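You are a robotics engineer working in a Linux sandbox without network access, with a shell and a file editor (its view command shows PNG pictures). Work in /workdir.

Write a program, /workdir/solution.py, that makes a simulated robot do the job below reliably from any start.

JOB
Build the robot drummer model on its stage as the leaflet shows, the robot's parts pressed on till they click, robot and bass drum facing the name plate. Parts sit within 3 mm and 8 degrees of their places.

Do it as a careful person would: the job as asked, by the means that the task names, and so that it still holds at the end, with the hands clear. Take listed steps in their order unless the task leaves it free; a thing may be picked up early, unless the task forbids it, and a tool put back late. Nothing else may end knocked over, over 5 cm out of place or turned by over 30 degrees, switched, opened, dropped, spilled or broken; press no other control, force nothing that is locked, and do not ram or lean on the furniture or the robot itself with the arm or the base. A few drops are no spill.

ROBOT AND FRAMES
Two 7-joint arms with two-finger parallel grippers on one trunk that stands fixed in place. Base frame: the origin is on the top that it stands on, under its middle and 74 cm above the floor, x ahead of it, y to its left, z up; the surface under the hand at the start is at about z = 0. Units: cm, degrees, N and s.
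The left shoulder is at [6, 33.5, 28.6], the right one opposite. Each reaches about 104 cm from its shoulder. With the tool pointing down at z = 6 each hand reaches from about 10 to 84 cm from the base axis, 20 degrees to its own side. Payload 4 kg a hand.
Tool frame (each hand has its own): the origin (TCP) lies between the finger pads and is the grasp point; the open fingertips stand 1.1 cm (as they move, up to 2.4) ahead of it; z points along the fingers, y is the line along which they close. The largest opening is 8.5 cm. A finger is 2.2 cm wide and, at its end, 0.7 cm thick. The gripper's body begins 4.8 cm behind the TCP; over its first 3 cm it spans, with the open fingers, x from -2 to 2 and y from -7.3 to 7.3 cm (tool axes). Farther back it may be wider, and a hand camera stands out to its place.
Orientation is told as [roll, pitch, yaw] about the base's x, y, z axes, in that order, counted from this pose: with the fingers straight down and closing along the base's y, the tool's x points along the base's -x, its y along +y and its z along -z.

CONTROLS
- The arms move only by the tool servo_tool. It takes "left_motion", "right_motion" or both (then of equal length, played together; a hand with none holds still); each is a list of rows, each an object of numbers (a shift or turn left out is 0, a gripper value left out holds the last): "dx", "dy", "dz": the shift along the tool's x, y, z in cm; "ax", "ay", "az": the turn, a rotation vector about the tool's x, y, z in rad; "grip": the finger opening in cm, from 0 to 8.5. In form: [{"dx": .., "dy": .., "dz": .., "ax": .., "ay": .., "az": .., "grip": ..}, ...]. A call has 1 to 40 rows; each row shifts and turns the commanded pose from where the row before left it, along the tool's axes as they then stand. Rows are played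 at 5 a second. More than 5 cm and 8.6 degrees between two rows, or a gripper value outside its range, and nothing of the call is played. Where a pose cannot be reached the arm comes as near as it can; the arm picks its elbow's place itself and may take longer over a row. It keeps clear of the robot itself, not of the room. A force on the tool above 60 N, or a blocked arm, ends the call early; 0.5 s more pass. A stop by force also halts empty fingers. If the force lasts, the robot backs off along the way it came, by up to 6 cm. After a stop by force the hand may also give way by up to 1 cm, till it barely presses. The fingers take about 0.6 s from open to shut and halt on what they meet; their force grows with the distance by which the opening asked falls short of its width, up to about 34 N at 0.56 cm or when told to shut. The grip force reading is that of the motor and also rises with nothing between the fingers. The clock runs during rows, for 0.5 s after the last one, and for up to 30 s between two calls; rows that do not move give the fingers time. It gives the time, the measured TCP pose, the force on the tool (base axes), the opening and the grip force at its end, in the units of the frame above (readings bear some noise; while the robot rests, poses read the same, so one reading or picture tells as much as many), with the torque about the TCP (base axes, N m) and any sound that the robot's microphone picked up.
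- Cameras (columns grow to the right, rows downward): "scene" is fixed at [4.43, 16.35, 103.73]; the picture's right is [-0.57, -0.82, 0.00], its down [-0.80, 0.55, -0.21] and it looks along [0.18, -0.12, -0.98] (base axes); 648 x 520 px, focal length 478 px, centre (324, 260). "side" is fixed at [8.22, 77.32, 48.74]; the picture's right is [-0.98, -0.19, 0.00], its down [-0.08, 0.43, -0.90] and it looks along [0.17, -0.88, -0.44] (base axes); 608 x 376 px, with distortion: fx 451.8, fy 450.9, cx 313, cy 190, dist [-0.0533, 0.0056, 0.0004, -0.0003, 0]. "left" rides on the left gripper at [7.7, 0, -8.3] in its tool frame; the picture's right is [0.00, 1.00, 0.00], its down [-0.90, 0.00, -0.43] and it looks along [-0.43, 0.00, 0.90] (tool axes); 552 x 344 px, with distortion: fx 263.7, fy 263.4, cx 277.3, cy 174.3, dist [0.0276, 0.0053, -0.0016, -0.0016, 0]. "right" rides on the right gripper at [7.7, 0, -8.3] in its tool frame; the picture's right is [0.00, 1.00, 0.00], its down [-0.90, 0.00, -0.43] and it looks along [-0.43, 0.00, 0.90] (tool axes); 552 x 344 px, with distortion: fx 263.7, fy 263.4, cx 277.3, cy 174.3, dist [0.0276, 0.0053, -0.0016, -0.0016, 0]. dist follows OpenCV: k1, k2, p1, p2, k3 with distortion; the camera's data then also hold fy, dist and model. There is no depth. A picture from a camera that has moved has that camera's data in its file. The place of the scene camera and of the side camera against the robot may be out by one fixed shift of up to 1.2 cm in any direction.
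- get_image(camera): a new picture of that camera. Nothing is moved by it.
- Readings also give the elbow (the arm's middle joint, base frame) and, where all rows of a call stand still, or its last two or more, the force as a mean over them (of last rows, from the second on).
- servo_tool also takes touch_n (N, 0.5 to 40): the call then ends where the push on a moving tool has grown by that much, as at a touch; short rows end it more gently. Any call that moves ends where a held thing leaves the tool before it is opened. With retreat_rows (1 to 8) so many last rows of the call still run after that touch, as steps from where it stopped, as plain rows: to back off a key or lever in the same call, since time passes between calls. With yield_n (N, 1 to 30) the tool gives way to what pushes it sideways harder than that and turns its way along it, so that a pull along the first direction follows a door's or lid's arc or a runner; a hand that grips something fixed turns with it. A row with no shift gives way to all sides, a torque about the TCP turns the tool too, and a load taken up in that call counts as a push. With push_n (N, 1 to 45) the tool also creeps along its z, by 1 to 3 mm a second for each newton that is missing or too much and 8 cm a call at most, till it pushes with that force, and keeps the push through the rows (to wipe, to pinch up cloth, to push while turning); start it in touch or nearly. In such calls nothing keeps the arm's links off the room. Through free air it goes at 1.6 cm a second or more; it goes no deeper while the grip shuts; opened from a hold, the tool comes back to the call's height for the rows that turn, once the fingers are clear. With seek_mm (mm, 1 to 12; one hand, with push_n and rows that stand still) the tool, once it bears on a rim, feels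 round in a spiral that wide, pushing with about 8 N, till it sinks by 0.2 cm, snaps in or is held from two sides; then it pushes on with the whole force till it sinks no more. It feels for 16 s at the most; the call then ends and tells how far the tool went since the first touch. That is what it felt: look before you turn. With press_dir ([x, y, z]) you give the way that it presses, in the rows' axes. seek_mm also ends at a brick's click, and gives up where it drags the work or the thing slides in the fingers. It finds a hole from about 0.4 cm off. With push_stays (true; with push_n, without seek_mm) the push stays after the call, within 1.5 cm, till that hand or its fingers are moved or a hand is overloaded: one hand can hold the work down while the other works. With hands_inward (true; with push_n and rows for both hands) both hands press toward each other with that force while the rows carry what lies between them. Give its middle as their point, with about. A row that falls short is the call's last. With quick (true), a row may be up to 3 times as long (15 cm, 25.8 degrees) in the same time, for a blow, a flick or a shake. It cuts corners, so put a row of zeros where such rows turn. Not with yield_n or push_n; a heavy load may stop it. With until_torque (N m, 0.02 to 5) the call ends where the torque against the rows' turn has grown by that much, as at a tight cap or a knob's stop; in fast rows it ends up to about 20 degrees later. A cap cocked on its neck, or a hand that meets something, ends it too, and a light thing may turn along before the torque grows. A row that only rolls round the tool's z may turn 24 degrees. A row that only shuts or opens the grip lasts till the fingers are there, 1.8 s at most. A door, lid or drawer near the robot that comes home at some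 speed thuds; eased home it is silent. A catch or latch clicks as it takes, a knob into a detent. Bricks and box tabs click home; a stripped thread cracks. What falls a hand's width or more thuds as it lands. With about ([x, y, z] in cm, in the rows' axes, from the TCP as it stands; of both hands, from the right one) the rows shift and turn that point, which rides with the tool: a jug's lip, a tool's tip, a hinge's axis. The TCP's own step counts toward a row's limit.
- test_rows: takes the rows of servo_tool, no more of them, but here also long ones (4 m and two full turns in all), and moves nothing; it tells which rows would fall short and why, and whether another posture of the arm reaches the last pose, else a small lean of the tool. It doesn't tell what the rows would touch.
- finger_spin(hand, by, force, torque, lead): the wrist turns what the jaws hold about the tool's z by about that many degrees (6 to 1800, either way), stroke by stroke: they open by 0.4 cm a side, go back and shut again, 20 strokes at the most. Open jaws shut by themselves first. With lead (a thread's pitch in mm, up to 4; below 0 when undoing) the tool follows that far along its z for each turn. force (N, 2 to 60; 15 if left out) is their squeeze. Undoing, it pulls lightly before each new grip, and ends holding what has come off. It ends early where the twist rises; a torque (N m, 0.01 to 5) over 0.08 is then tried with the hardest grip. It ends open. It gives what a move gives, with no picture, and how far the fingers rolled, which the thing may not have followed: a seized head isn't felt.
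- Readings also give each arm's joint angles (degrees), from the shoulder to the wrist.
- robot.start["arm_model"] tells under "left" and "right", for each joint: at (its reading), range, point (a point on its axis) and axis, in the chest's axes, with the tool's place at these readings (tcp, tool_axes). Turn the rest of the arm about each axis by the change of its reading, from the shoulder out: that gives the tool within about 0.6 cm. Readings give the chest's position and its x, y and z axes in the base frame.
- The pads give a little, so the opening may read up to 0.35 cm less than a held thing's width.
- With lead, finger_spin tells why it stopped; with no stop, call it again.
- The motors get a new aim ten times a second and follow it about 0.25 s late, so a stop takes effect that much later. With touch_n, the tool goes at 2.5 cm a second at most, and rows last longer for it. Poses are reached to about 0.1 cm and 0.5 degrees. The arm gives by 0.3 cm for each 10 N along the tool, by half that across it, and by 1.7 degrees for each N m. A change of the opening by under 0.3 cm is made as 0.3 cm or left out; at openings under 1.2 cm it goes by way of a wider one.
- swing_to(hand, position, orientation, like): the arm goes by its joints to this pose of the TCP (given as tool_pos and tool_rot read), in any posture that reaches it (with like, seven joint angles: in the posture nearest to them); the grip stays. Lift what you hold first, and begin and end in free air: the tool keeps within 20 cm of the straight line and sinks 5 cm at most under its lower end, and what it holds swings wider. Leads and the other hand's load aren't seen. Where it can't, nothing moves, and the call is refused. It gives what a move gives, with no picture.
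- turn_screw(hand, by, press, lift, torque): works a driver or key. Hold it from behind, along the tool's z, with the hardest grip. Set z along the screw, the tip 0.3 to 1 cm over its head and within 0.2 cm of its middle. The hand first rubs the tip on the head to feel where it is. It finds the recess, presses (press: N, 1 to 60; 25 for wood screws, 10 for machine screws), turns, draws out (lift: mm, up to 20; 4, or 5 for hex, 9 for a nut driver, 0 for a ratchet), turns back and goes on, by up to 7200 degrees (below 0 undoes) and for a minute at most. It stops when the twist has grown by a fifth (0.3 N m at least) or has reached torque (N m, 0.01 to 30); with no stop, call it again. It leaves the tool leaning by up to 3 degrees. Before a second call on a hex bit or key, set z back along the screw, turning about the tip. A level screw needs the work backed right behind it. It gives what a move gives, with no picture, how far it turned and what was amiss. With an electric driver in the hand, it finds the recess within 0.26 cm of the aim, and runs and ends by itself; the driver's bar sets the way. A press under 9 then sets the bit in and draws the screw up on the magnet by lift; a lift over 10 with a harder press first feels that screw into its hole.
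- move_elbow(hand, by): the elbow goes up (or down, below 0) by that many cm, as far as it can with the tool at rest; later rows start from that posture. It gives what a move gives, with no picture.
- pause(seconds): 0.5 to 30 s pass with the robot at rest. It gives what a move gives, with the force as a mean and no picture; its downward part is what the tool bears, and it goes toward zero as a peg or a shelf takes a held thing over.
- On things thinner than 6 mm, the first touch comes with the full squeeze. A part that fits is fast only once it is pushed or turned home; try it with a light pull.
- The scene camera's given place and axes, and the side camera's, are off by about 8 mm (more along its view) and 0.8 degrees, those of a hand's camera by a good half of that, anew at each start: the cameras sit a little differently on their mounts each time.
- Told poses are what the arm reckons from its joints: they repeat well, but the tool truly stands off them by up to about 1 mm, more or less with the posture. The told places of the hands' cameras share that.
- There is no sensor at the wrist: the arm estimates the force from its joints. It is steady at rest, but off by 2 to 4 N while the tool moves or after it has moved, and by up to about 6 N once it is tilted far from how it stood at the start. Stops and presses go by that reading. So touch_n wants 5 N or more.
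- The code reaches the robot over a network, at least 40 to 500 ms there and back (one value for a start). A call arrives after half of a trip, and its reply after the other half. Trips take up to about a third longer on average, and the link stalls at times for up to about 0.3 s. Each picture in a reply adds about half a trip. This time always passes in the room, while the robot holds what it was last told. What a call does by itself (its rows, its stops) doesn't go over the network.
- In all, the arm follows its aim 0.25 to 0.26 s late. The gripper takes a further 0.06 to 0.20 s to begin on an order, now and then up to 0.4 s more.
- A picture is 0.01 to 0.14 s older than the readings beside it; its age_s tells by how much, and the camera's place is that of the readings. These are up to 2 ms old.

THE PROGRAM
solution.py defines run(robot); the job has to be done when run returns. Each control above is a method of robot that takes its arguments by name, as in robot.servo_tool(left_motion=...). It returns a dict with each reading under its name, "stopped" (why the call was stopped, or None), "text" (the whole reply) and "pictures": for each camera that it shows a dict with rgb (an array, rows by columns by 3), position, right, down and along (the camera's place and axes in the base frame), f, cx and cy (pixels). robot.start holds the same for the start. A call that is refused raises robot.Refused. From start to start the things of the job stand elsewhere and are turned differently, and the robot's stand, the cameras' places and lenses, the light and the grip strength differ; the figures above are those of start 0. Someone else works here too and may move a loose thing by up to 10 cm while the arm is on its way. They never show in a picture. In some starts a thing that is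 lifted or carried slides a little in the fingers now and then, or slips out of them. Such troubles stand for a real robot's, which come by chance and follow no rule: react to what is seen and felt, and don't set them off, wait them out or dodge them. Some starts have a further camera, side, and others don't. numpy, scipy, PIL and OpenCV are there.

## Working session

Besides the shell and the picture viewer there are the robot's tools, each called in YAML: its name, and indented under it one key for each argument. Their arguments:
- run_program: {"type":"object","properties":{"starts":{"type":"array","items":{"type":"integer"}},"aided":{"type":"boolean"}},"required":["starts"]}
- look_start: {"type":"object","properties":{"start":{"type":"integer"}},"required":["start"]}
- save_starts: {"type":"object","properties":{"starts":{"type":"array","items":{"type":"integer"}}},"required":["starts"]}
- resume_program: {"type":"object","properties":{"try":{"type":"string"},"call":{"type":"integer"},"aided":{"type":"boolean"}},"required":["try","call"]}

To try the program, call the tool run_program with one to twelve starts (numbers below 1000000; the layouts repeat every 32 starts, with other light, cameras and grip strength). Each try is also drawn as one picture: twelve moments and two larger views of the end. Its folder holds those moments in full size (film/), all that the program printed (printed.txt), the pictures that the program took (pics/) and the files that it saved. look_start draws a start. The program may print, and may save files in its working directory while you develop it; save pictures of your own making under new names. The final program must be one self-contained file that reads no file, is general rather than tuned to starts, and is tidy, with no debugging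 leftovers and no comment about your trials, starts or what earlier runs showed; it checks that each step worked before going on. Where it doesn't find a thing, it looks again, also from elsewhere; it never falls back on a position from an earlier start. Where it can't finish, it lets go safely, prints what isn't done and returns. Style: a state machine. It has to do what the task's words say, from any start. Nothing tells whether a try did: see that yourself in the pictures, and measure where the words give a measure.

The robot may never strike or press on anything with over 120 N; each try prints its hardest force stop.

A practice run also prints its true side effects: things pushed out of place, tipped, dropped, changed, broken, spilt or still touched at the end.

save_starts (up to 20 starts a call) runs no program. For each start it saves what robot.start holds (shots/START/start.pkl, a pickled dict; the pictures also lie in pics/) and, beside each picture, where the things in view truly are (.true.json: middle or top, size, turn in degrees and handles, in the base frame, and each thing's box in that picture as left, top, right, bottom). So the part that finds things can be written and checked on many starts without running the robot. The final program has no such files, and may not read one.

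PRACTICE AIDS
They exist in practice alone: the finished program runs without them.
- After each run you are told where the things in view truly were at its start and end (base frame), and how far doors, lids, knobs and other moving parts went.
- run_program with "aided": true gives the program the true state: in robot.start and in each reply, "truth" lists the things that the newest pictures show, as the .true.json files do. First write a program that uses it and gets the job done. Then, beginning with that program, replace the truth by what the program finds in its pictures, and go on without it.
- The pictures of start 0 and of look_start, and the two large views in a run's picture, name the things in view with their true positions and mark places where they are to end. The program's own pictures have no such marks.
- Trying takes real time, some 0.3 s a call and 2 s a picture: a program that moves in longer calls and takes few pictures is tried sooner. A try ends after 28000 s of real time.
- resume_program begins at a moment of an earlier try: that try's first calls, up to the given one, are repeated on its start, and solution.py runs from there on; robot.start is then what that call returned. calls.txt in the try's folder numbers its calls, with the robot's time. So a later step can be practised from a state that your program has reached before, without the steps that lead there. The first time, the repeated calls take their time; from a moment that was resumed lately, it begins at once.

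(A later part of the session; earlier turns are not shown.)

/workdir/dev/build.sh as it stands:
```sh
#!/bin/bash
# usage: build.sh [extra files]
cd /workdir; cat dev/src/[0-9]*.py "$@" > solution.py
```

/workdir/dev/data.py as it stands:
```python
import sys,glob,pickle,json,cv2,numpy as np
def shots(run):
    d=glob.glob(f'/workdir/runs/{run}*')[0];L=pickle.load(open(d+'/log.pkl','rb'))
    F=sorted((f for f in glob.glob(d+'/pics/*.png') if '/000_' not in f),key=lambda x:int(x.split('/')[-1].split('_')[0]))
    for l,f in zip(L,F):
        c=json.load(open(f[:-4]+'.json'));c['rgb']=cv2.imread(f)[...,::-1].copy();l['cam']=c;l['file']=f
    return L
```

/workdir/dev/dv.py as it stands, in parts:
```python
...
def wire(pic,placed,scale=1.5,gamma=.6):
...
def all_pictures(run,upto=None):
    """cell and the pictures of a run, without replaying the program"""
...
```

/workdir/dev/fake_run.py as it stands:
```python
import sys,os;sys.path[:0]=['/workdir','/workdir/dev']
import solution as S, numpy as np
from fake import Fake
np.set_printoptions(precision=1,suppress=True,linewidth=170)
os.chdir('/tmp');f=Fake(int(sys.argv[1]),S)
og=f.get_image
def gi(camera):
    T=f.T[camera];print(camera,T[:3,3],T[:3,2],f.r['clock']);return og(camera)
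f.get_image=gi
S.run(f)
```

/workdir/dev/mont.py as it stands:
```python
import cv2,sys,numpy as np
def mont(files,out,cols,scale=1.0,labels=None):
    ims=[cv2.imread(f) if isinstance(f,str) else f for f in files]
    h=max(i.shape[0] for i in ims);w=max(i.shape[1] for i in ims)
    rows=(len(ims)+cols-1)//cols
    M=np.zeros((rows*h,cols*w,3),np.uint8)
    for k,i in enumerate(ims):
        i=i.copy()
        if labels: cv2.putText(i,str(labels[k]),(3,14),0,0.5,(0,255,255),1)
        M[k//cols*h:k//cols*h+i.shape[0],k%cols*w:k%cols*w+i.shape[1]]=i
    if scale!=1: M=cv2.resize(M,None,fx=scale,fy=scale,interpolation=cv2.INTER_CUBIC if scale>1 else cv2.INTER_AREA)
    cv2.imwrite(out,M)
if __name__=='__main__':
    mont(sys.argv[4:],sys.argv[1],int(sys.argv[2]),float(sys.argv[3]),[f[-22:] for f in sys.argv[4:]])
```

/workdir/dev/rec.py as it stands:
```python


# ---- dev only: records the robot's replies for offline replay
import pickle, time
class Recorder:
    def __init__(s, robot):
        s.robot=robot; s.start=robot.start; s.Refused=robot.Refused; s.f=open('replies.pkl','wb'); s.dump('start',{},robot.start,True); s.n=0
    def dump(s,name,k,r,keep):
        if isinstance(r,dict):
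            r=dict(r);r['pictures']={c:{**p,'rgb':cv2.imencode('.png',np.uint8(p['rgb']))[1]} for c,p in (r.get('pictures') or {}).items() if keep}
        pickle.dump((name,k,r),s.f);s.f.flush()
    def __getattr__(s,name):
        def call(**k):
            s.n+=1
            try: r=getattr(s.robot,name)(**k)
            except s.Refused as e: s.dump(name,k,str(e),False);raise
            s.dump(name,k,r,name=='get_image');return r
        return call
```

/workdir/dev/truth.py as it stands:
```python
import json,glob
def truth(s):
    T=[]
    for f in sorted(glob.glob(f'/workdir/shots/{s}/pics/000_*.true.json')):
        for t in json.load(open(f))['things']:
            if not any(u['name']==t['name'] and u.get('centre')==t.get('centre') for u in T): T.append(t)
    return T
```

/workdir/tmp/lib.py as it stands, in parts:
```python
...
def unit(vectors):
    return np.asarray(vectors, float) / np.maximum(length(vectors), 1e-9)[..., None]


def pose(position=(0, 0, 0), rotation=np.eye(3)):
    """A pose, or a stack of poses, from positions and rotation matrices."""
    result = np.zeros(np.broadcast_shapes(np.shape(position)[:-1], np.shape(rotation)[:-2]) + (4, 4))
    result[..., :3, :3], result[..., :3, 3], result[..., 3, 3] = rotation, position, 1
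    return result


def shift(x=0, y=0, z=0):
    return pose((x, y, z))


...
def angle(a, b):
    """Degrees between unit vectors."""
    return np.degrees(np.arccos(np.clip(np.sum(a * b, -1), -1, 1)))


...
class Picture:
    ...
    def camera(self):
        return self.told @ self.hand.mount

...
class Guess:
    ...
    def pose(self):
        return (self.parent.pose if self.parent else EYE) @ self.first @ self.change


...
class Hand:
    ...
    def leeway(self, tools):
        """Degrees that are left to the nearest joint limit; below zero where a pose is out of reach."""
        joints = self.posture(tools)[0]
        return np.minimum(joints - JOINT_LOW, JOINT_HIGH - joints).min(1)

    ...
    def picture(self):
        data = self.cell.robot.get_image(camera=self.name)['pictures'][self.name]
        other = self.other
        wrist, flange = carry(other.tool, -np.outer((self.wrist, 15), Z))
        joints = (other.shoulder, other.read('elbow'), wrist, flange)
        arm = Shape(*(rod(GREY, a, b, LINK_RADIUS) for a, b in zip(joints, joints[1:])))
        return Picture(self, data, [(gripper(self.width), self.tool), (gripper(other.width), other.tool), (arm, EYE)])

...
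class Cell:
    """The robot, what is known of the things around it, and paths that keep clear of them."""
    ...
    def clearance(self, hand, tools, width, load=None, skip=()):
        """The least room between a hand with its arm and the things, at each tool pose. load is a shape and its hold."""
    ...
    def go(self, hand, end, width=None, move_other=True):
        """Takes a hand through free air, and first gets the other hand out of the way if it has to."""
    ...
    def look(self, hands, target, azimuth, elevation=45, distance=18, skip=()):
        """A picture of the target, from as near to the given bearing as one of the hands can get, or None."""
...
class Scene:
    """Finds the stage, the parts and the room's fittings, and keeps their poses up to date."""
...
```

```bash
cd /workdir && cat > /tmp/exp4.py <<'E'
def run(robot):
    robot=Recorder(robot);cell=Cell(robot);sc=Scene(cell);L,R=cell.hands
    sc.furniture.pose=shift(34.3,-2.5)
    for h in (R,L):
        cell.look([h],np.array([30,30*h.side,2]),180,60,28)
    for h in (R,L):
        rng=np.random.default_rng(1)
        T=pose(rng.uniform((20,-35,22),(52,35,50),(60000,3)),Rotation.random(60000,random_state=1).as_matrix())
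        T=T[h.leeway(T)>4];C=T@h.camera
        for tg in ((38,48*-h.side,68),(45,25*-h.side,68),(50,35*h.side,66)):
            a=angle(unit(np.array(tg)-C[:,:3,3]),C[:,:3,2]);k=np.argsort(a)[:400];k=k[cell.clearance(h,T[k],8.5)>3];print(a[k[:3]])
            for t in T[k][:4]:
                try: cell.go(h,t);h.picture();break
                except NoWay as e: print(e)
        cell.look([h],np.array([30,30*h.side,2]),180,60,28)
E
dev/build.sh dev/rec.py /tmp/exp4.py && dev/py dev/fake_run.py 14
```

```text
right [ 24.6 -25.5  18.1] [ 0.1 -0.4 -0.9] 3.1
left [24.7 25.5 18. ] [ 0.1  0.3 -0.9] 5.800000000000001
[]
[]
[]
right [ 24.6 -25.5  18.1] [ 0.1 -0.4 -0.9] 7.300000000000001
[]
[]
[]
left [24.7 25.5 18. ] [ 0.1  0.3 -0.9] 8.8
```

```bash
cd /workdir && sed -i 's/k=np.argsort(a)\[:400\];k=k\[cell.clearance(h,T\[k\],8.5)>3\]/k=np.argsort(a)[:4000];k=k[cell.clearance(h,T[k],8.5)>2]/' /tmp/exp4.py && dev/build.sh dev/rec.py /tmp/exp4.py && dev/py dev/fake_run.py 14
```

```text
right [ 24.6 -25.5  18.1] [ 0.1 -0.4 -0.9] 3.1
left [24.7 25.5 18. ] [ 0.1  0.3 -0.9] 5.800000000000001
[0.6 3.2 3.5]
right [38.2 -8.5 46.4] [-0.  1. -0.] 16.0
[8.6 8.7 9.1]
right [ 35.3 -23.6  39.7] [ 0.3  1.  -0. ] 18.3
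[24.1 29.  30.7]
right [ 39.1 -20.   44.6] [ 0.8 -0.5  0.1] 32.4
right [ 24.6 -25.5  18.1] [ 0.1 -0.4 -0.9] 36.1
[1.5 2.8 8. ]
left [41.7  6.4 45.7] [ 0.3 -1.   0.1] 45.7
[ 6.5 10.2 10.4]
left [49.1 22.1 49.7] [ 0.4 -0.9  0.1] 48.2
[25.8 27.  32.1]
left [34.8 23.8 49.5] [ 0.9  0.3 -0.2] 57.2
left [24.7 25.5 18. ] [ 0.1  0.3 -0.9] 61.300000000000004
```

run_program:
  starts: [14]

```text
start 14: the program ran to its end; ended at 76 s after 26 calls; force stops 0; side effects: none; picture: runs/017_start14/film.png
truly, at the start (base frame, cm): model stage middle [37.3, -2.5, 2.2], turned -90.0 degrees; model bass drum middle [42.8, 17.5, 5.3], turned -90.0 degrees; small model tom middle [13.8, 4.0, 1.4], turned -123.0 degrees; large model tom middle [24.5, 40.6, 2.0], turned 179.0 degrees; model floor tom middle [43.3, 30.0, 3.5], turned -90.0 degrees; model snare drum middle [33.3, 23.5, 3.4], turned -90.0 degrees; model cymbal stand middle [33.3, 14.5, 6.3], turned -90.0 degrees; large model cymbal middle [20.6, 21.5, 1.7], turned 56.0 degrees; model cymbal stand middle [45.3, -19.5, 6.3], turned -90.0 degrees; small model cymbal middle [13.1, -7.0, 0.8], turned 16.0 degrees; seated robot legs middle [43.4, -35.5, 3.7], turned -90.0 degrees; robot torso middle [43.8, -27.0, 3.6], turned -90.0 degrees; robot arm middle [28.2, -21.5, 2.4], turned -90.0 degrees; robot arm middle [28.2, -29.0, 2.4], turned -90.0 degrees; robot head middle [21.0, -29.3, 2.2], turned -10.0 degrees; drummer leaflet middle [63.3, -4.4, 13.3], turned -89.0 degrees
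truly, at the end (base frame, cm): model stage middle [37.3, -2.5, 2.2], turned -90.0 degrees; model bass drum middle [42.8, 17.5, 5.3], turned -90.0 degrees; small model tom middle [13.8, 4.0, 1.4], turned -123.0 degrees; large model tom middle [24.5, 40.6, 2.0], turned 179.0 degrees; model floor tom middle [43.3, 30.0, 3.5], turned -90.0 degrees; model snare drum middle [33.3, 23.5, 3.4], turned -90.0 degrees; model cymbal stand middle [33.3, 14.5, 6.3], turned -90.0 degrees; large model cymbal middle [20.6, 21.5, 1.7], turned 56.0 degrees; model cymbal stand middle [45.3, -19.5, 6.3], turned -90.0 degrees; small model cymbal middle [13.1, -7.0, 0.8], turned 16.0 degrees; seated robot legs middle [43.4, -35.5, 3.7], turned -90.0 degrees; robot torso middle [43.8, -27.0, 3.6], turned -90.0 degrees; robot arm middle [28.2, -21.5, 2.4], turned -90.0 degrees; robot arm middle [28.2, -29.0, 2.4], turned -90.0 degrees; robot head middle [21.0, -29.3, 2.2], turned -10.0 degrees; green project board middle [34.3, -2.5, 0.5], turned -90.0 degrees
[0.57355664 3.1520192  3.49603554]
[8.59814543 8.74398605 9.09441309]
[24.13488447 29.0031024  30.67491469]
[1.54656753 2.79680366 7.98082324]
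[ 6.47564694 10.16919281 10.43447065]
[25.80141594 26.95173567 32.08035139]
```

```bash
cd /workdir && cat > /tmp/a.py <<'E'
from dv import *
cell,P=all_pictures('017_start14')
P=[P[i] for i in (2,3,4,6,7,8)]
for p in P: print(p.camera[:3,3],p.camera[:3,2],p.camera[:3,1])
mont([wire(p,[],1,.8) for p in P],'tmp/a.png',3)
E
dev/py /tmp/a.py
```

```text
[ 38.21 -17.06  38.99] [-0.01  0.91  0.41] [ 0.07 -0.41  0.91]
[ 33.52 -32.02  32.5 ] [0.21 0.89 0.39] [-0.14 -0.37  0.92]
[ 31.62 -17.86  36.43] [ 0.79 -0.36  0.5 ] [-0.3   0.48  0.82]
[45.44 15.42 39.97] [-0.09 -0.92  0.38] [-0.82  0.29  0.5 ]
[52.47 31.94 45.37] [-0.03 -0.95  0.31] [-0.93  0.14  0.33]
[27.33 16.8  44.69] [0.82 0.54 0.19] [-0.43  0.35  0.83]
```

View /workdir/tmp/a.png

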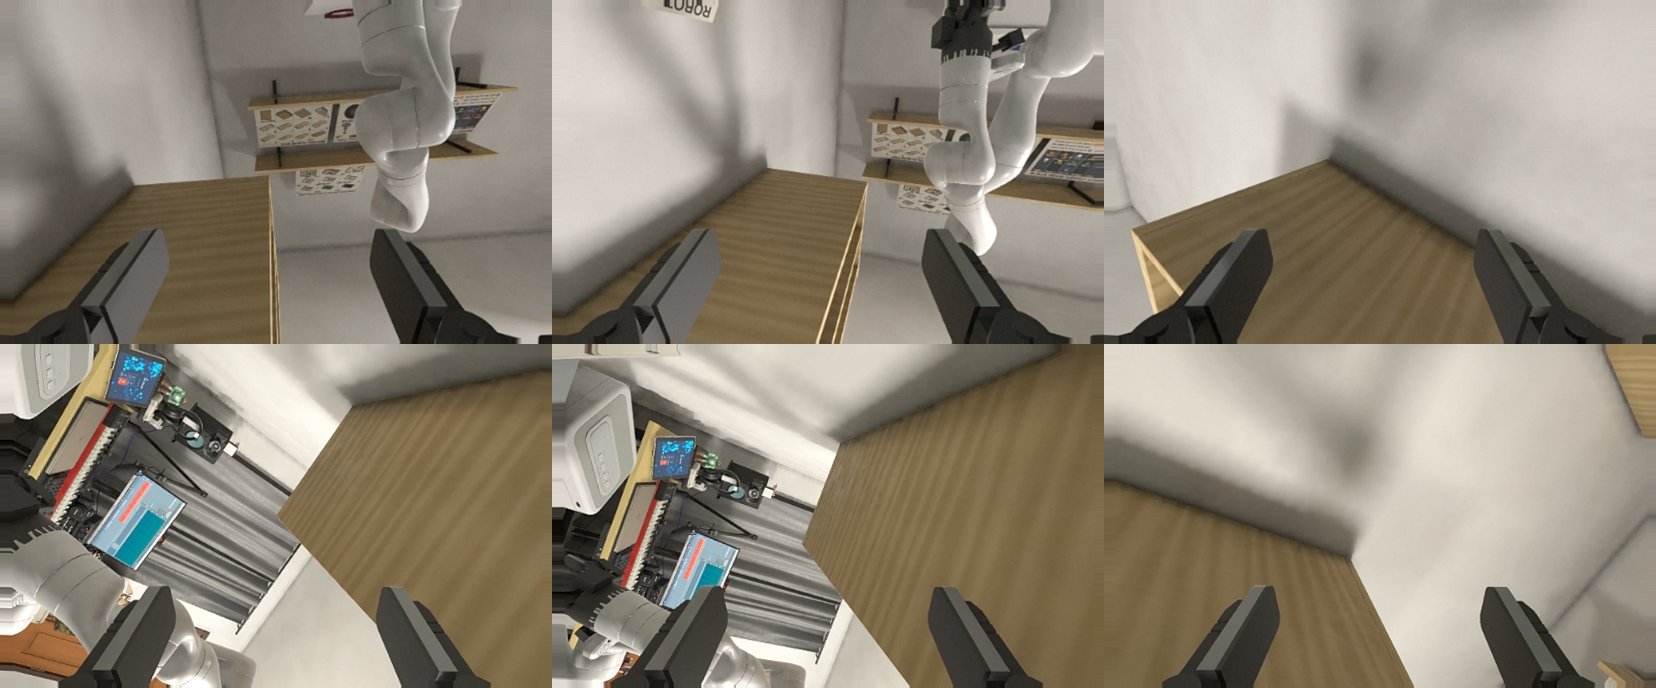

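```bash
cd /workdir; ls; ls dev dev/src runs; wc -l dev/src/*.py; cat dev/build.sh dev/py; cat dev/src/10_base.py
```

```text
dev
pics
runs
shots
solution.py
start0
tmp
dev:
base0.py
build.sh
cal0.py
cam.py
crop.py
data.py
devlib.py
dv.py
fake.py
fake_run.py
kin0.py
mont.py
ortho.py
pm.py
py
rec.py
src
truth.py

dev/src:
10_base.py
20_models.py
21_parts.py
22_kit.py
30_vision.py
35_search.py
40_motion.py
50_scene.py

runs:
003_start14
004_start14
005_start14
006_start14
007_start14
008_start14
009_start14
010_start13
011_start12
011_start44
011_start76
012_start14
013_start14
013_start22
013_start46
013_start78
014_start14
015_start0
015_start1
015_start11
015_start15
015_start21
015_start23
015_start25
015_start27
015_start3
015_start4
015_start6
015_start7
016_start14
017_start14
  218 dev/src/10_base.py
   35 dev/src/20_models.py
   85 dev/src/21_parts.py
   82 dev/src/22_kit.py
  192 dev/src/30_vision.py
  113 dev/src/35_search.py
  302 dev/src/40_motion.py
   36 dev/src/50_scene.py
 1063 total
#!/bin/bash
# usage: build.sh [extra files]
cd /workdir; cat dev/src/[0-9]*.py "$@" > solution.py
#!/bin/bash
cd /workdir; OPENBLAS_NUM_THREADS=1 PYTHONPATH=$PYTHONPATH:/workdir/dev exec python3 "$@"
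"""Builds the robot drummer model on its stage.

The hand cameras find the parts by fitting solid models of them to the pictures. A state machine takes
the parts in the leaflet's order: it picks each up, passes it to the other hand if it lies awkwardly,
lines it up over its peg, seats it and checks the result. Units are cm, N and s; poses are 4 x 4 matrices.
"""
import contextlib
import functools
import itertools

import cv2
import numpy as np
from scipy import ndimage
from scipy.spatial import ConvexHull
from scipy.spatial.transform import Rotation

# ---------------------------------------------------------------------------------------------- poses

EYE = np.eye(4)
X, Y, Z = np.eye(3)
inverse = np.linalg.inv


class Setback(Exception):
    """A step did not come off as planned."""


class NoWay(Setback):
    """No safe path was found, so the move was not begun."""


def length(vectors):
    return np.linalg.norm(vectors, axis=-1)


def unit(vectors):
    return np.asarray(vectors, float) / np.maximum(length(vectors), 1e-9)[..., None]


def pose(position=(0, 0, 0), rotation=np.eye(3)):
    """A pose, or a stack of poses, from positions and rotation matrices."""
    result = np.zeros(np.broadcast_shapes(np.shape(position)[:-1], np.shape(rotation)[:-2]) + (4, 4))
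    result[..., :3, :3], result[..., :3, 3], result[..., 3, 3] = rotation, position, 1
    return result


def shift(x=0, y=0, z=0):
    return pose((x, y, z))


def spin(vectors):
    """Rotation matrices for rotation vectors in radians."""
    return Rotation.from_rotvec(np.reshape(vectors, (-1, 3))).as_matrix().reshape(np.shape(vectors) + (3,))


def turn(axis, degrees):
    return pose(rotation=spin(np.multiply.outer(np.radians(degrees), axis)))


def from_motion(motion):
    """The pose for a shift and a rotation vector, six numbers in all."""
    return pose(motion[..., :3], spin(motion[..., 3:]))


def to_motion(frame):
    return np.concatenate([frame[..., :3, 3], Rotation.from_matrix(frame[..., :3, :3]).as_rotvec()], -1)


def axes(z, x_hint):
    """The rotation with this z axis whose x axis is nearest to the hint."""
    z = unit(z)
    y = unit(np.cross(z, x_hint))
    return np.stack(np.broadcast_arrays(np.cross(y, z), y, z), -1)


def carry(frames, points):
    """The points (n x 3) as moved by a pose or by each pose of a stack."""
    return points @ np.swapaxes(frames[..., :3, :3], -1, -2) + frames[..., None, :3, 3]


def angle(a, b):
    """Degrees between unit vectors."""
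    return np.degrees(np.arccos(np.clip(np.sum(a * b, -1), -1, 1)))


def all_round(count):
    """Evenly spread directions."""
    z = (2 * np.arange(count) + 1) / count - 1
    azimuth = np.arange(count) * np.pi * (3 - 5 ** 0.5)
    return np.c_[np.sqrt(1 - z * z) * np.cos(azimuth), np.sqrt(1 - z * z) * np.sin(azimuth), z]


# --------------------------------------------------------------------------------------------- solids

GREEN, BROWN, BLUE, RED, YELLOW, CREAM, GREY, DARK, STEEL = range(9)
SIGHT_LINES = all_round(200)


class Piece:
    """A convex solid of one colour: the hull of its points, and a coarser hull for distances and rays."""

    def __init__(self, colour, points, corners=None):
        self.colour = colour
        self.points = np.asarray(points, float)
        self.corners = self.points if corners is None else np.asarray(corners, float)
        normals = unit(np.unique(ConvexHull(self.corners).equations[:, :3].round(4) + 0.0, axis=0))
        self.planes = np.c_[normals, -(self.points @ normals.T).max(0)]


def block(colour, x, y, z, rounding=0.0, place=EYE):
    """A box between the given bounds."""
    corners = np.array(list(itertools.product(x, y, z)), float)
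    points = corners
    if rounding:
        bulge = unit([c for c in itertools.product(range(4), repeat=3) if sum(c) == 3]) - 1
        points = (corners[:, None] + np.sign(corners - corners.mean(0))[:, None] * rounding * bulge).reshape(-1, 3)
    return Piece(colour, carry(place, points), carry(place, corners))


def rod(colour, start, end, radius, end_radius=None):
    """A cylinder or a cone between two points."""
    a = np.arange(36) * np.pi / 18
    ring = np.c_[np.cos(a), np.sin(a)] @ axes(np.subtract(end, start), (0.6, 0.64, 0.48))[:, :2].T
    points = np.vstack([start + radius * ring, end + (end_radius or radius) * ring])
    return Piece(colour, points, points[::3])


def disc(colour, radius, z, top_radius=None, at=(0, 0)):
    """An upright cylinder or cone between two heights."""
    return rod(colour, (*at, z[0]), (*at, z[1]), radius, top_radius)


def mirrored(*pieces, flip=(-1, 1, 1)):
    return [*pieces, *(Piece(p.colour, p.points * flip, p.corners * flip) for p in pieces)]


class Shape:
    """A union of pieces."""

    def __init__(self, *pieces):
        self.pieces = pieces
        self.colours = np.array([p.colour for p in pieces])
        self.planes = np.vstack([p.planes for p in pieces]).astype(np.float32)
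        bounds = np.cumsum([0] + [len(p.planes) for p in pieces])
        self.spans = [slice(a, b) for a, b in zip(bounds, bounds[1:])]
        self.corners = np.vstack([p.corners for p in pieces])
        self.centre = (self.corners.min(0) + self.corners.max(0)) / 2
        self.radius = length(self.corners - self.centre).max()

    def distances(self, points):
        """The least distance from each piece to each point (pieces x points), below zero inside."""
        heights = self.planes[:, :3] @ np.float32(points).reshape(-1, 3).T
        heights += self.planes[:, 3:]
        return np.array([heights[span].max(0) for span in self.spans])

    def distance(self, points):
        flat = points.reshape(-1, 3)
        chunks = [self.distances(flat[i:i + 4000]).min(0) for i in range(0, max(len(flat), 1), 4000)]
        return np.concatenate(chunks).reshape(points.shape[:-1])

    def hits(self, origins, rays, margin=0.0):
        """How far along each ray each piece, grown by the margin, begins (pieces x rays); inf for a miss."""
        heights = self.planes[:, :3] @ np.float32(origins).reshape(-1, 3).T + self.planes[:, 3:] - margin
        slopes = self.planes[:, :3] @ np.float32(rays).T + 1e-9
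        reach = -heights / slopes
        ins, outs = np.where(slopes < 0, reach, -np.inf), np.where(slopes < 0, np.inf, reach)
        enter = np.array([ins[span].max(0) for span in self.spans])
        leave = np.array([outs[span].min(0) for span in self.spans])
        return np.where((enter < leave) & (enter > 0), enter, np.inf)

    def skin(self):
        """Points spread evenly over the outside: places, normals, piece numbers and the area of each."""
        hulls = [ConvexHull(p.points) for p in self.pieces]
        faces = np.vstack([h.points[h.simplices] for h in hulls])
        normals = np.vstack([h.equations[:, :3] for h in hulls])
        owners = np.repeat(np.arange(len(hulls)), [len(h.simplices) for h in hulls])
        areas = np.cumsum(length(np.cross(faces[:, 1] - faces[:, 0], faces[:, 2] - faces[:, 0])) / 2)
        count = 3000
        chosen = np.searchsorted(areas, (np.arange(count) + 0.5) * areas[-1] / count)
        points = np.einsum('ij,ijk->ik', np.random.default_rng(0).dirichlet(np.ones(3), count), faces[chosen])
        outside = np.flatnonzero(self.distance(points + 0.03 * normals[chosen]) > 0)
        kept, apart = [outside[0]], np.inf
        while len(kept) < 260:
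            apart = np.minimum(apart, length(points[outside] - points[kept[-1]]))
            kept.append(outside[apart.argmax()])
        return points[kept], normals[chosen[kept]], owners[chosen[kept]], areas[-1] * len(outside) / count / len(kept)

    def exposure(self):
        """The area that each point of the skin shows to each of the lines of sight."""
        points, normals, _, area = self.skin
        return np.float32([area * np.maximum(normals @ line, 0) * (self.hits(points + 20 * line, -line[None]).min(0) > 19.9)
                           for line in SIGHT_LINES])

    def probes(self):
        """The points that stand for the shape in checks for collisions."""
        tips = [p.points[np.unique((p.points @ all_round(14).T).argmax(0))] for p in self.pieces]
        tips = np.vstack(tips)
        return np.vstack([self.skin[0][:140], tips[self.distance(tips) > -0.05]]).astype(np.float32)

    def gap(self, other, frames):
        """The room between this shape and another at each of its poses in this shape's frame."""
        gaps = self.distance(carry(frames, other.centre[None]))[:, 0] - other.radius
        near = gaps < 3
        if near.any():
            gaps[near] = self.distance(carry(np.float32(frames[near]), other.probes)).min(1)
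        return gaps


def gap_between(shape, frames, other, other_frames):
    """The room between two shapes; the finer one is probed against the coarser one."""
    if shape.radius < other.radius:
        return other.gap(shape, inverse(other_frames) @ frames)
    return shape.gap(other, inverse(frames) @ other_frames)
```

```bash
cd /workdir; cat dev/src/20_models.py dev/src/21_parts.py dev/src/22_kit.py
```

```text
# --------------------------------------------------------------------------------------------- models

OPEN = 8.5
SPARE = 1.8  # how much wider than a part the fingers open to take it


def fingertip_reach(width):
    """How far the fingertips stand ahead of the TCP at this opening."""
    return np.sqrt(5.75 ** 2 - (width / 2 - 0.57) ** 2) - 3.3


def gripper(width):
    return gripper_shape(round(min(float(width), OPEN), 1))


@functools.cache
def gripper_shape(width):
    def prism(half, *outline):
        return Piece(DARK, [(x, y, z) for x in (-half, half) for y, z in outline])

    y, z, shut = width / 2, fingertip_reach(width), 1 - width / OPEN
    knuckle = (6.8 - 0.65 * shut ** 2, -8.7 + 2.5 * shut)
    finger = (block(DARK, (-1.1, 1.1), (y, y + 0.8), (z - 3.75, z)),
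              prism(0.8, (y + 0.7, z - 0.5), (y + 1.3, z - 0.9), (y + 1.4, z - 4), (y + 0.7, z - 4)),
              prism(1.35, (y + 0.2, z - 3.8), (y + 1.4, z - 3.1), (y + 3.1, z - 4.7), (y + 3.1, z - 5.6), (y + 0.2, z - 5)),
              prism(1.95, (y + 0.15, z - 4.1), (y + 1.2, z - 3.8), (y + 1.5, z - 4.7), (2.2, -8), (0.7, -7.6)),
              prism(1.3, (y + 3.15, z - 5), knuckle, (knuckle[0] - 0.3, knuckle[1] - 0.7), (3, -9.2), (y + 1, z - 5)))
    return Shape(*mirrored(*finger, flip=(1, -1, 1)),
                 block(DARK, (-2, 2), (-3.7, 3.7), (-8, -6.3)),
                 disc(DARK, 3.9, (-16, -7.8)),
                 block(DARK, (-5.4, -3), (-1.5, 1.5), (-12.5, -8.5)),
                 block(DARK, (3, 9.8), (-2, 2), (-12.5, -7.6)),
                 block(GREY, (0, 7.5), (-4.6, 4.6), (-18, -14.5)))


def drum(radius, bottom, top, *foot):
    return Shape(disc(RED, radius - 0.12, (bottom + 0.22, top - 0.22)),
                 disc(STEEL, radius, (bottom, bottom + 0.22)),
                 disc(STEEL, radius, (top - 0.22, top)),
                 disc(RED, radius - 0.14, (bottom - 0.002, bottom)),
                 disc(CREAM, radius - 0.14, (top, top + 0.002)), *foot)


def cymbal(radius):
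    return Shape(disc(YELLOW, radius, (0.08, 0.35), 1.04),
                 disc(YELLOW, 1.04, (0.35, 0.8), 0.65),
                 disc(YELLOW, 0.65, (0.8, 1.6)))


def hoop(colour, radius, y):
    return rod(colour, (0, y[0], 4), (0, y[1], 4), radius)


def square_peg(x, y, z):
    return block(STEEL, (x - 0.25, x + 0.25), (y - 0.25, y + 0.25), (z, z + PEG))


def round_peg(x, y, z):
    return disc(STEEL, 0.24, (z, z + PEG), at=(x, y))


# A part's origin is the mouth of its socket, its z is up and its front faces -y.
PEG = 0.9
LEGS = Shape(block(BLUE, (-1.8, 1.8), (-1.2, 1.2), (3.4, 4.6), 0.22),
             square_peg(0, 0, 4.6),
             block(DARK, (-1.2, 1.2), (-1.2, 1.2), (0, 1.2), 0.15),
             disc(DARK, 1.7, (2.8, 3.45)),
             disc(STEEL, 0.4, (1.2, 2.8)),
             *mirrored(block(BLUE, (0.55, 1.75), (-3.6, -1.2), (3.4, 4.5), 0.27),
                       block(STEEL, (0.65, 1.55), (-3.57, -2.6), (0.7, 3.5), 0.2),
                       block(YELLOW, (0.45, 1.85), (-4.6, -2.4), (0, 0.8), 0.24)))
TORSO = Shape(block(BLUE, (-2, 2), (-1.4, 1.4), (0, 4), 0.32),
              block(DARK, (-1.3, 1.3), (-1.43, -1.4), (1.2, 3.1)),
              disc(DARK, 0.8, (4, 4.4)),
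              square_peg(0, 0, 4.4),
              *mirrored(block(DARK, (2, 3.9), (-0.7, 0.7), (2, 2.4), 0.08), square_peg(3.15, 0, 2.4)))
ARM = Shape(block(BLUE, (-0.75, 0.75), (-0.75, 0.75), (0, 1.55), 0.26),
            block(STEEL, (-0.45, 0.45), (-2.2, -0.75), (0, 1.05), 0.2),
            block(BLUE, (-0.6, 0.6), (-3.4, -2.2), (0, 1.25), 0.28),
            block(YELLOW, (-0.5, 0.5), (-4.28, -3.4), (0, 1.18), 0.27),
            rod(BROWN, (0, -3.85, 0.85), (0, -5.8, 2.8), 0.15))
HEAD = Shape(block(BLUE, (-1.4, 1.4), (-1.3, 1.3), (0, 2.45), 0.31),
             block(DARK, (-1.1, 1.1), (-1.33, -1.3), (0.4, 1.9)),
             *mirrored(rod(DARK, (1.4, 0, 1.2), (1.88, 0, 1.2), 0.79),
                       rod(YELLOW, (0.55, -1.33, 1.35), (0.55, -1.36, 1.35), 0.3),
                       rod(DARK, (1.76, 0, 1.7), (1.55, 0, 2.46), 0.15),
                       rod(DARK, (1.55, 0, 2.46), (0.87, 0, 2.8), 0.15),
                       rod(DARK, (0.87, 0, 2.8), (0, 0, 2.89), 0.15)))
SNARE = drum(2.2, 3.4, 4.9, disc(STEEL, 1.48, (0, 1.2)), disc(STEEL, 0.3, (1.2, 3.4)))
FLOOR_TOM = drum(2.3, 1.2, 5.2, disc(STEEL, 1.48, (0, 1.2)))
LARGE_TOM = drum(2, 1.1, 3.5, disc(STEEL, 0.92, (0, 1.1)))
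SMALL_TOM = drum(1.5, 1.1, 2.7, disc(STEEL, 0.92, (0, 1.1)))
BASS = Shape(block(DARK, (-2, 2), (-1.8, 1.8), (0, 1.2), 0.2),
             hoop(RED, 2.72, (-1.76, 1.76)), hoop(RED, 2.66, (2, 2.002)),
             hoop(STEEL, 2.8, (-2, -1.76)), hoop(STEEL, 2.8, (1.76, 2)),
             hoop(CREAM, 2.66, (-2.002, -2)), hoop(DARK, 1.18, (-2.004, -2.002)), hoop(YELLOW, 0.38, (-2.006, -2.004)),
             disc(STEEL, 0.25, (6.7, 7.5)),
             block(STEEL, (-3.3, 3.3), (-0.6, 0.6), (7.5, 7.8)),
             *mirrored(round_peg(2.6, 0, 7.8)))
STAND = Shape(disc(STEEL, 1.4, (0, 1.2)), disc(STEEL, 0.25, (1.2, 10.75)),
              disc(DARK, 0.55, (4.5, 6.5)), disc(DARK, 0.7, (9.4, 9.9)))
STAGE_MARKS = Shape(block(YELLOW, (-3.55, 3.55), (-9.51, -9.5), (0.25, 1.25)),
                    square_peg(0, 5.8, 1.6), square_peg(0, -5.2, 1.6),
                    *mirrored(round_peg(6.6, 2.8, 1.6), round_peg(9.8, -5.2, 1.6)))
STAGE = Shape(block(DARK, (-12.5, 12.5), (-9.5, 9.5), (0, 1.6), 0.45),
              block(BROWN, (-11.8, 11.8), (-8.8, 8.8), (1.6, 1.602)),
              *mirrored(block(CREAM, (10.89, 11.11), (-8.11, 8.11), (1.602, 1.604))),
              *mirrored(block(CREAM, (-11.11, 11.11), (7.89, 8.11), (1.602, 1.604)), flip=(1, -1, 1)),
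              *STAGE_MARKS.pieces)
BOARD_TOP = 0.9
BOARD = Shape(block(GREEN, (-15.5, 15.5), (-39, 39), (0, BOARD_TOP)), block(GREY, (-60, 60), (-90, 90), (-4, 0)))
# Counted from the board's middle: the shelf, the wall, and what stands off either end of the table.
FURNITURE = Shape(block(BROWN, (3.2, 40), (-52, 52), (67.5, 72)), block(GREY, (39.5, 45), (-90, 90), (0, 90)),
                  block(CREAM, (-13.5, 19), (47.6, 80), (0, 9.2)), block(CREAM, (-15, 38), (-85, -47.6), (0, 4)))
LEAFLET_SLOPE = 54
LEAFLET = Shape(block(CREAM, (0, 34), (-21.2, 21.2), (-4, 0), place=turn(Y, -LEAFLET_SLOPE)))
TRUNK = Shape(disc(GREY, 4.8, (0, 9)), block(DARK, (-10, 6.5), (-3, 3), (9, 13.5)), rod(DARK, (0, 0, 10), (-6, 0, 90), 3),
              *mirrored(disc(GREY, 5.6, (0, 33), at=(6, 33.5)), flip=(1, -1, 1)))


class Kind:
    """A sort of part: its shape, the colours that give it away and the places where it can be gripped.

    A grip is a point, the line along which the fingers close, the width there and a cost. The robot's parts
    click, and have a crown: the height of the spot over the socket that can be pressed.
    """

    def __init__(self, shape, key, grips, is_round=False, crown=None):
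        self.shape, self.key, self.grips, self.is_round, self.crown = shape, key, grips, is_round, crown
        self.spins = turn(Z, np.arange(0, 360, 20) if is_round else [0])

    def grasps(self):
        """The tool poses, in the part's frame, from which the fingers can close on it; their widths and costs."""
        found = []
        for (centre, across, width, cost), bite in itertools.product(self.grips, (1.3, 0.8, 0.4, 0.1)):
            first = axes(X if across is Z else -Z, np.cross(across, X if across is Z else -Z))
            tools = pose(centre) @ turn(across, np.arange(0, 181 if self.is_round and across is X else 360, 15))
            tools = (tools @ pose(rotation=first) @ shift(z=bite - fingertip_reach(width)))[:, None] @ turn(Z, [0, 180])
            tools = tools.reshape(-1, 4, 4)
            for opening, back, need in ((width + 0.3, 0, 0.04), *((width + SPARE, back, 0.2) for back in (0, 1.5, 3, 5))):
                tools = tools[gripper(opening).gap(self.shape, inverse(tools @ shift(z=-back))) > need]
            found += [(tool, width, cost + 0.6 / (bite + 0.2)) for tool in tools]
        return tuple(np.array(column) for column in zip(*found))


class Thing:
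    """Something in the room, with its pose if that is known, and the berth that the hands give it."""

    def __init__(self, name, shape, place=None, berth=0.15):
        self.name, self.shape, self.pose, self.berth = name, shape, place, berth


class Part(Thing):
    """A part of the model, with its seat on its parent and the pictures that show it where it now is."""

    def __init__(self, name, kind, parent, seat):
        super().__init__(name, kind.shape)
        self.kind, self.parent, self.offset = kind, parent, shift(*seat)
        self.pictures = []
        self.seated = self.done = False
        self.tries = 0

    @property
    def seat(self):
        return self.parent.pose @ self.offset


def drum_kind(shape, radius, bottom, top):
    grips = [((0, 0, (bottom + top) / 2), X, 2 * radius, 0), ((0, 0, top - 0.5), X, 2 * radius, 0.5)]
    return Kind(shape, (RED, CREAM), grips, is_round=True)


def cymbal_kind(radius):
    return Kind(cymbal(radius), (YELLOW,), [((0, 0, 1.25), X, 1.3, 0), ((0, 0, 0.1), X, 2 * radius, 8)], is_round=True)


def kit(stage):
    """The parts in the leaflet's order."""
    legs = Part('legs', Kind(LEGS, (BLUE,), [((0, 0, 4), X, 3.6, 0), ((0, -2.4, 3.95), X, 3.5, 3), ((0, 0, 0.6), X, 2.4, 4),
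                                             ((0, -1.2, 3.95), Y, 4.8, 3), ((0, -2.9, 2.25), Z, 4.5, 3)], crown=5.5),
                stage, (0, 5.8, 1.6))
    torso = Part('torso', Kind(TORSO, (BLUE,), [((0, 0, 2.9), Y, 2.85, 0), ((0, 0, 1.1), Y, 2.85, 1), ((0, 0, 0.7), X, 4, 2)],
                               crown=5.3), legs, (0, 0, 4.6))
    arm = Kind(ARM, (BLUE,), [((0, -2.9, 0.65), X, 1.2, 0), ((0, 0.3, 0.78), Z, 1.55, 1), ((0, 0.3, 0.78), X, 1.5, 2)], crown=1.55)
    head = Kind(HEAD, (BLUE,), [((0, 0, 1.3), Y, 2.65, 0), ((0, 0, 1.2), X, 3.8, 0.5)], crown=2.5)
    bass = Part('bass drum', Kind(BASS, (RED, CREAM), [((0, 0, 5.2), Y, 4, 0), ((0, 0, 4), X, 5.6, 2)]), stage, (0, -5.2, 1.6))
    stand = Kind(STAND, (DARK,), [((0, 0, 9.65), X, 1.4, 2), ((0, 0, 5.5), X, 1.1, 0), ((0, 0, 0.65), X, 2.8, 1)], is_round=True)
    stands = [Part(f'{size} cymbal\'s stand', stand, stage, (x, -5.2, 1.6)) for size, x in (('large', -9.8), ('small', 9.8))]
    return [legs, torso,
            Part('right arm', arm, torso, (-3.15, 0, 2.4)), Part('left arm', arm, torso, (3.15, 0, 2.4)),
            Part('head', head, torso, (0, 0, 4.4)),
            Part('snare drum', drum_kind(SNARE, 2.2, 3.4, 4.9), stage, (6.6, 2.8, 1.6)),
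            Part('floor tom', drum_kind(FLOOR_TOM, 2.3, 1.2, 5.2), stage, (-6.6, 2.8, 1.6)),
            bass,
            Part('large tom', drum_kind(LARGE_TOM, 2, 1.1, 3.5), bass, (-2.6, 0, 7.8)),
            Part('small tom', drum_kind(SMALL_TOM, 1.5, 1.1, 2.7), bass, (2.6, 0, 7.8)),
            *stands,
            Part('large cymbal', cymbal_kind(2.9), stands[0], (0, 0, 9.9)),
            Part('small cymbal', cymbal_kind(2.1), stands[1], (0, 0, 9.9))]
```

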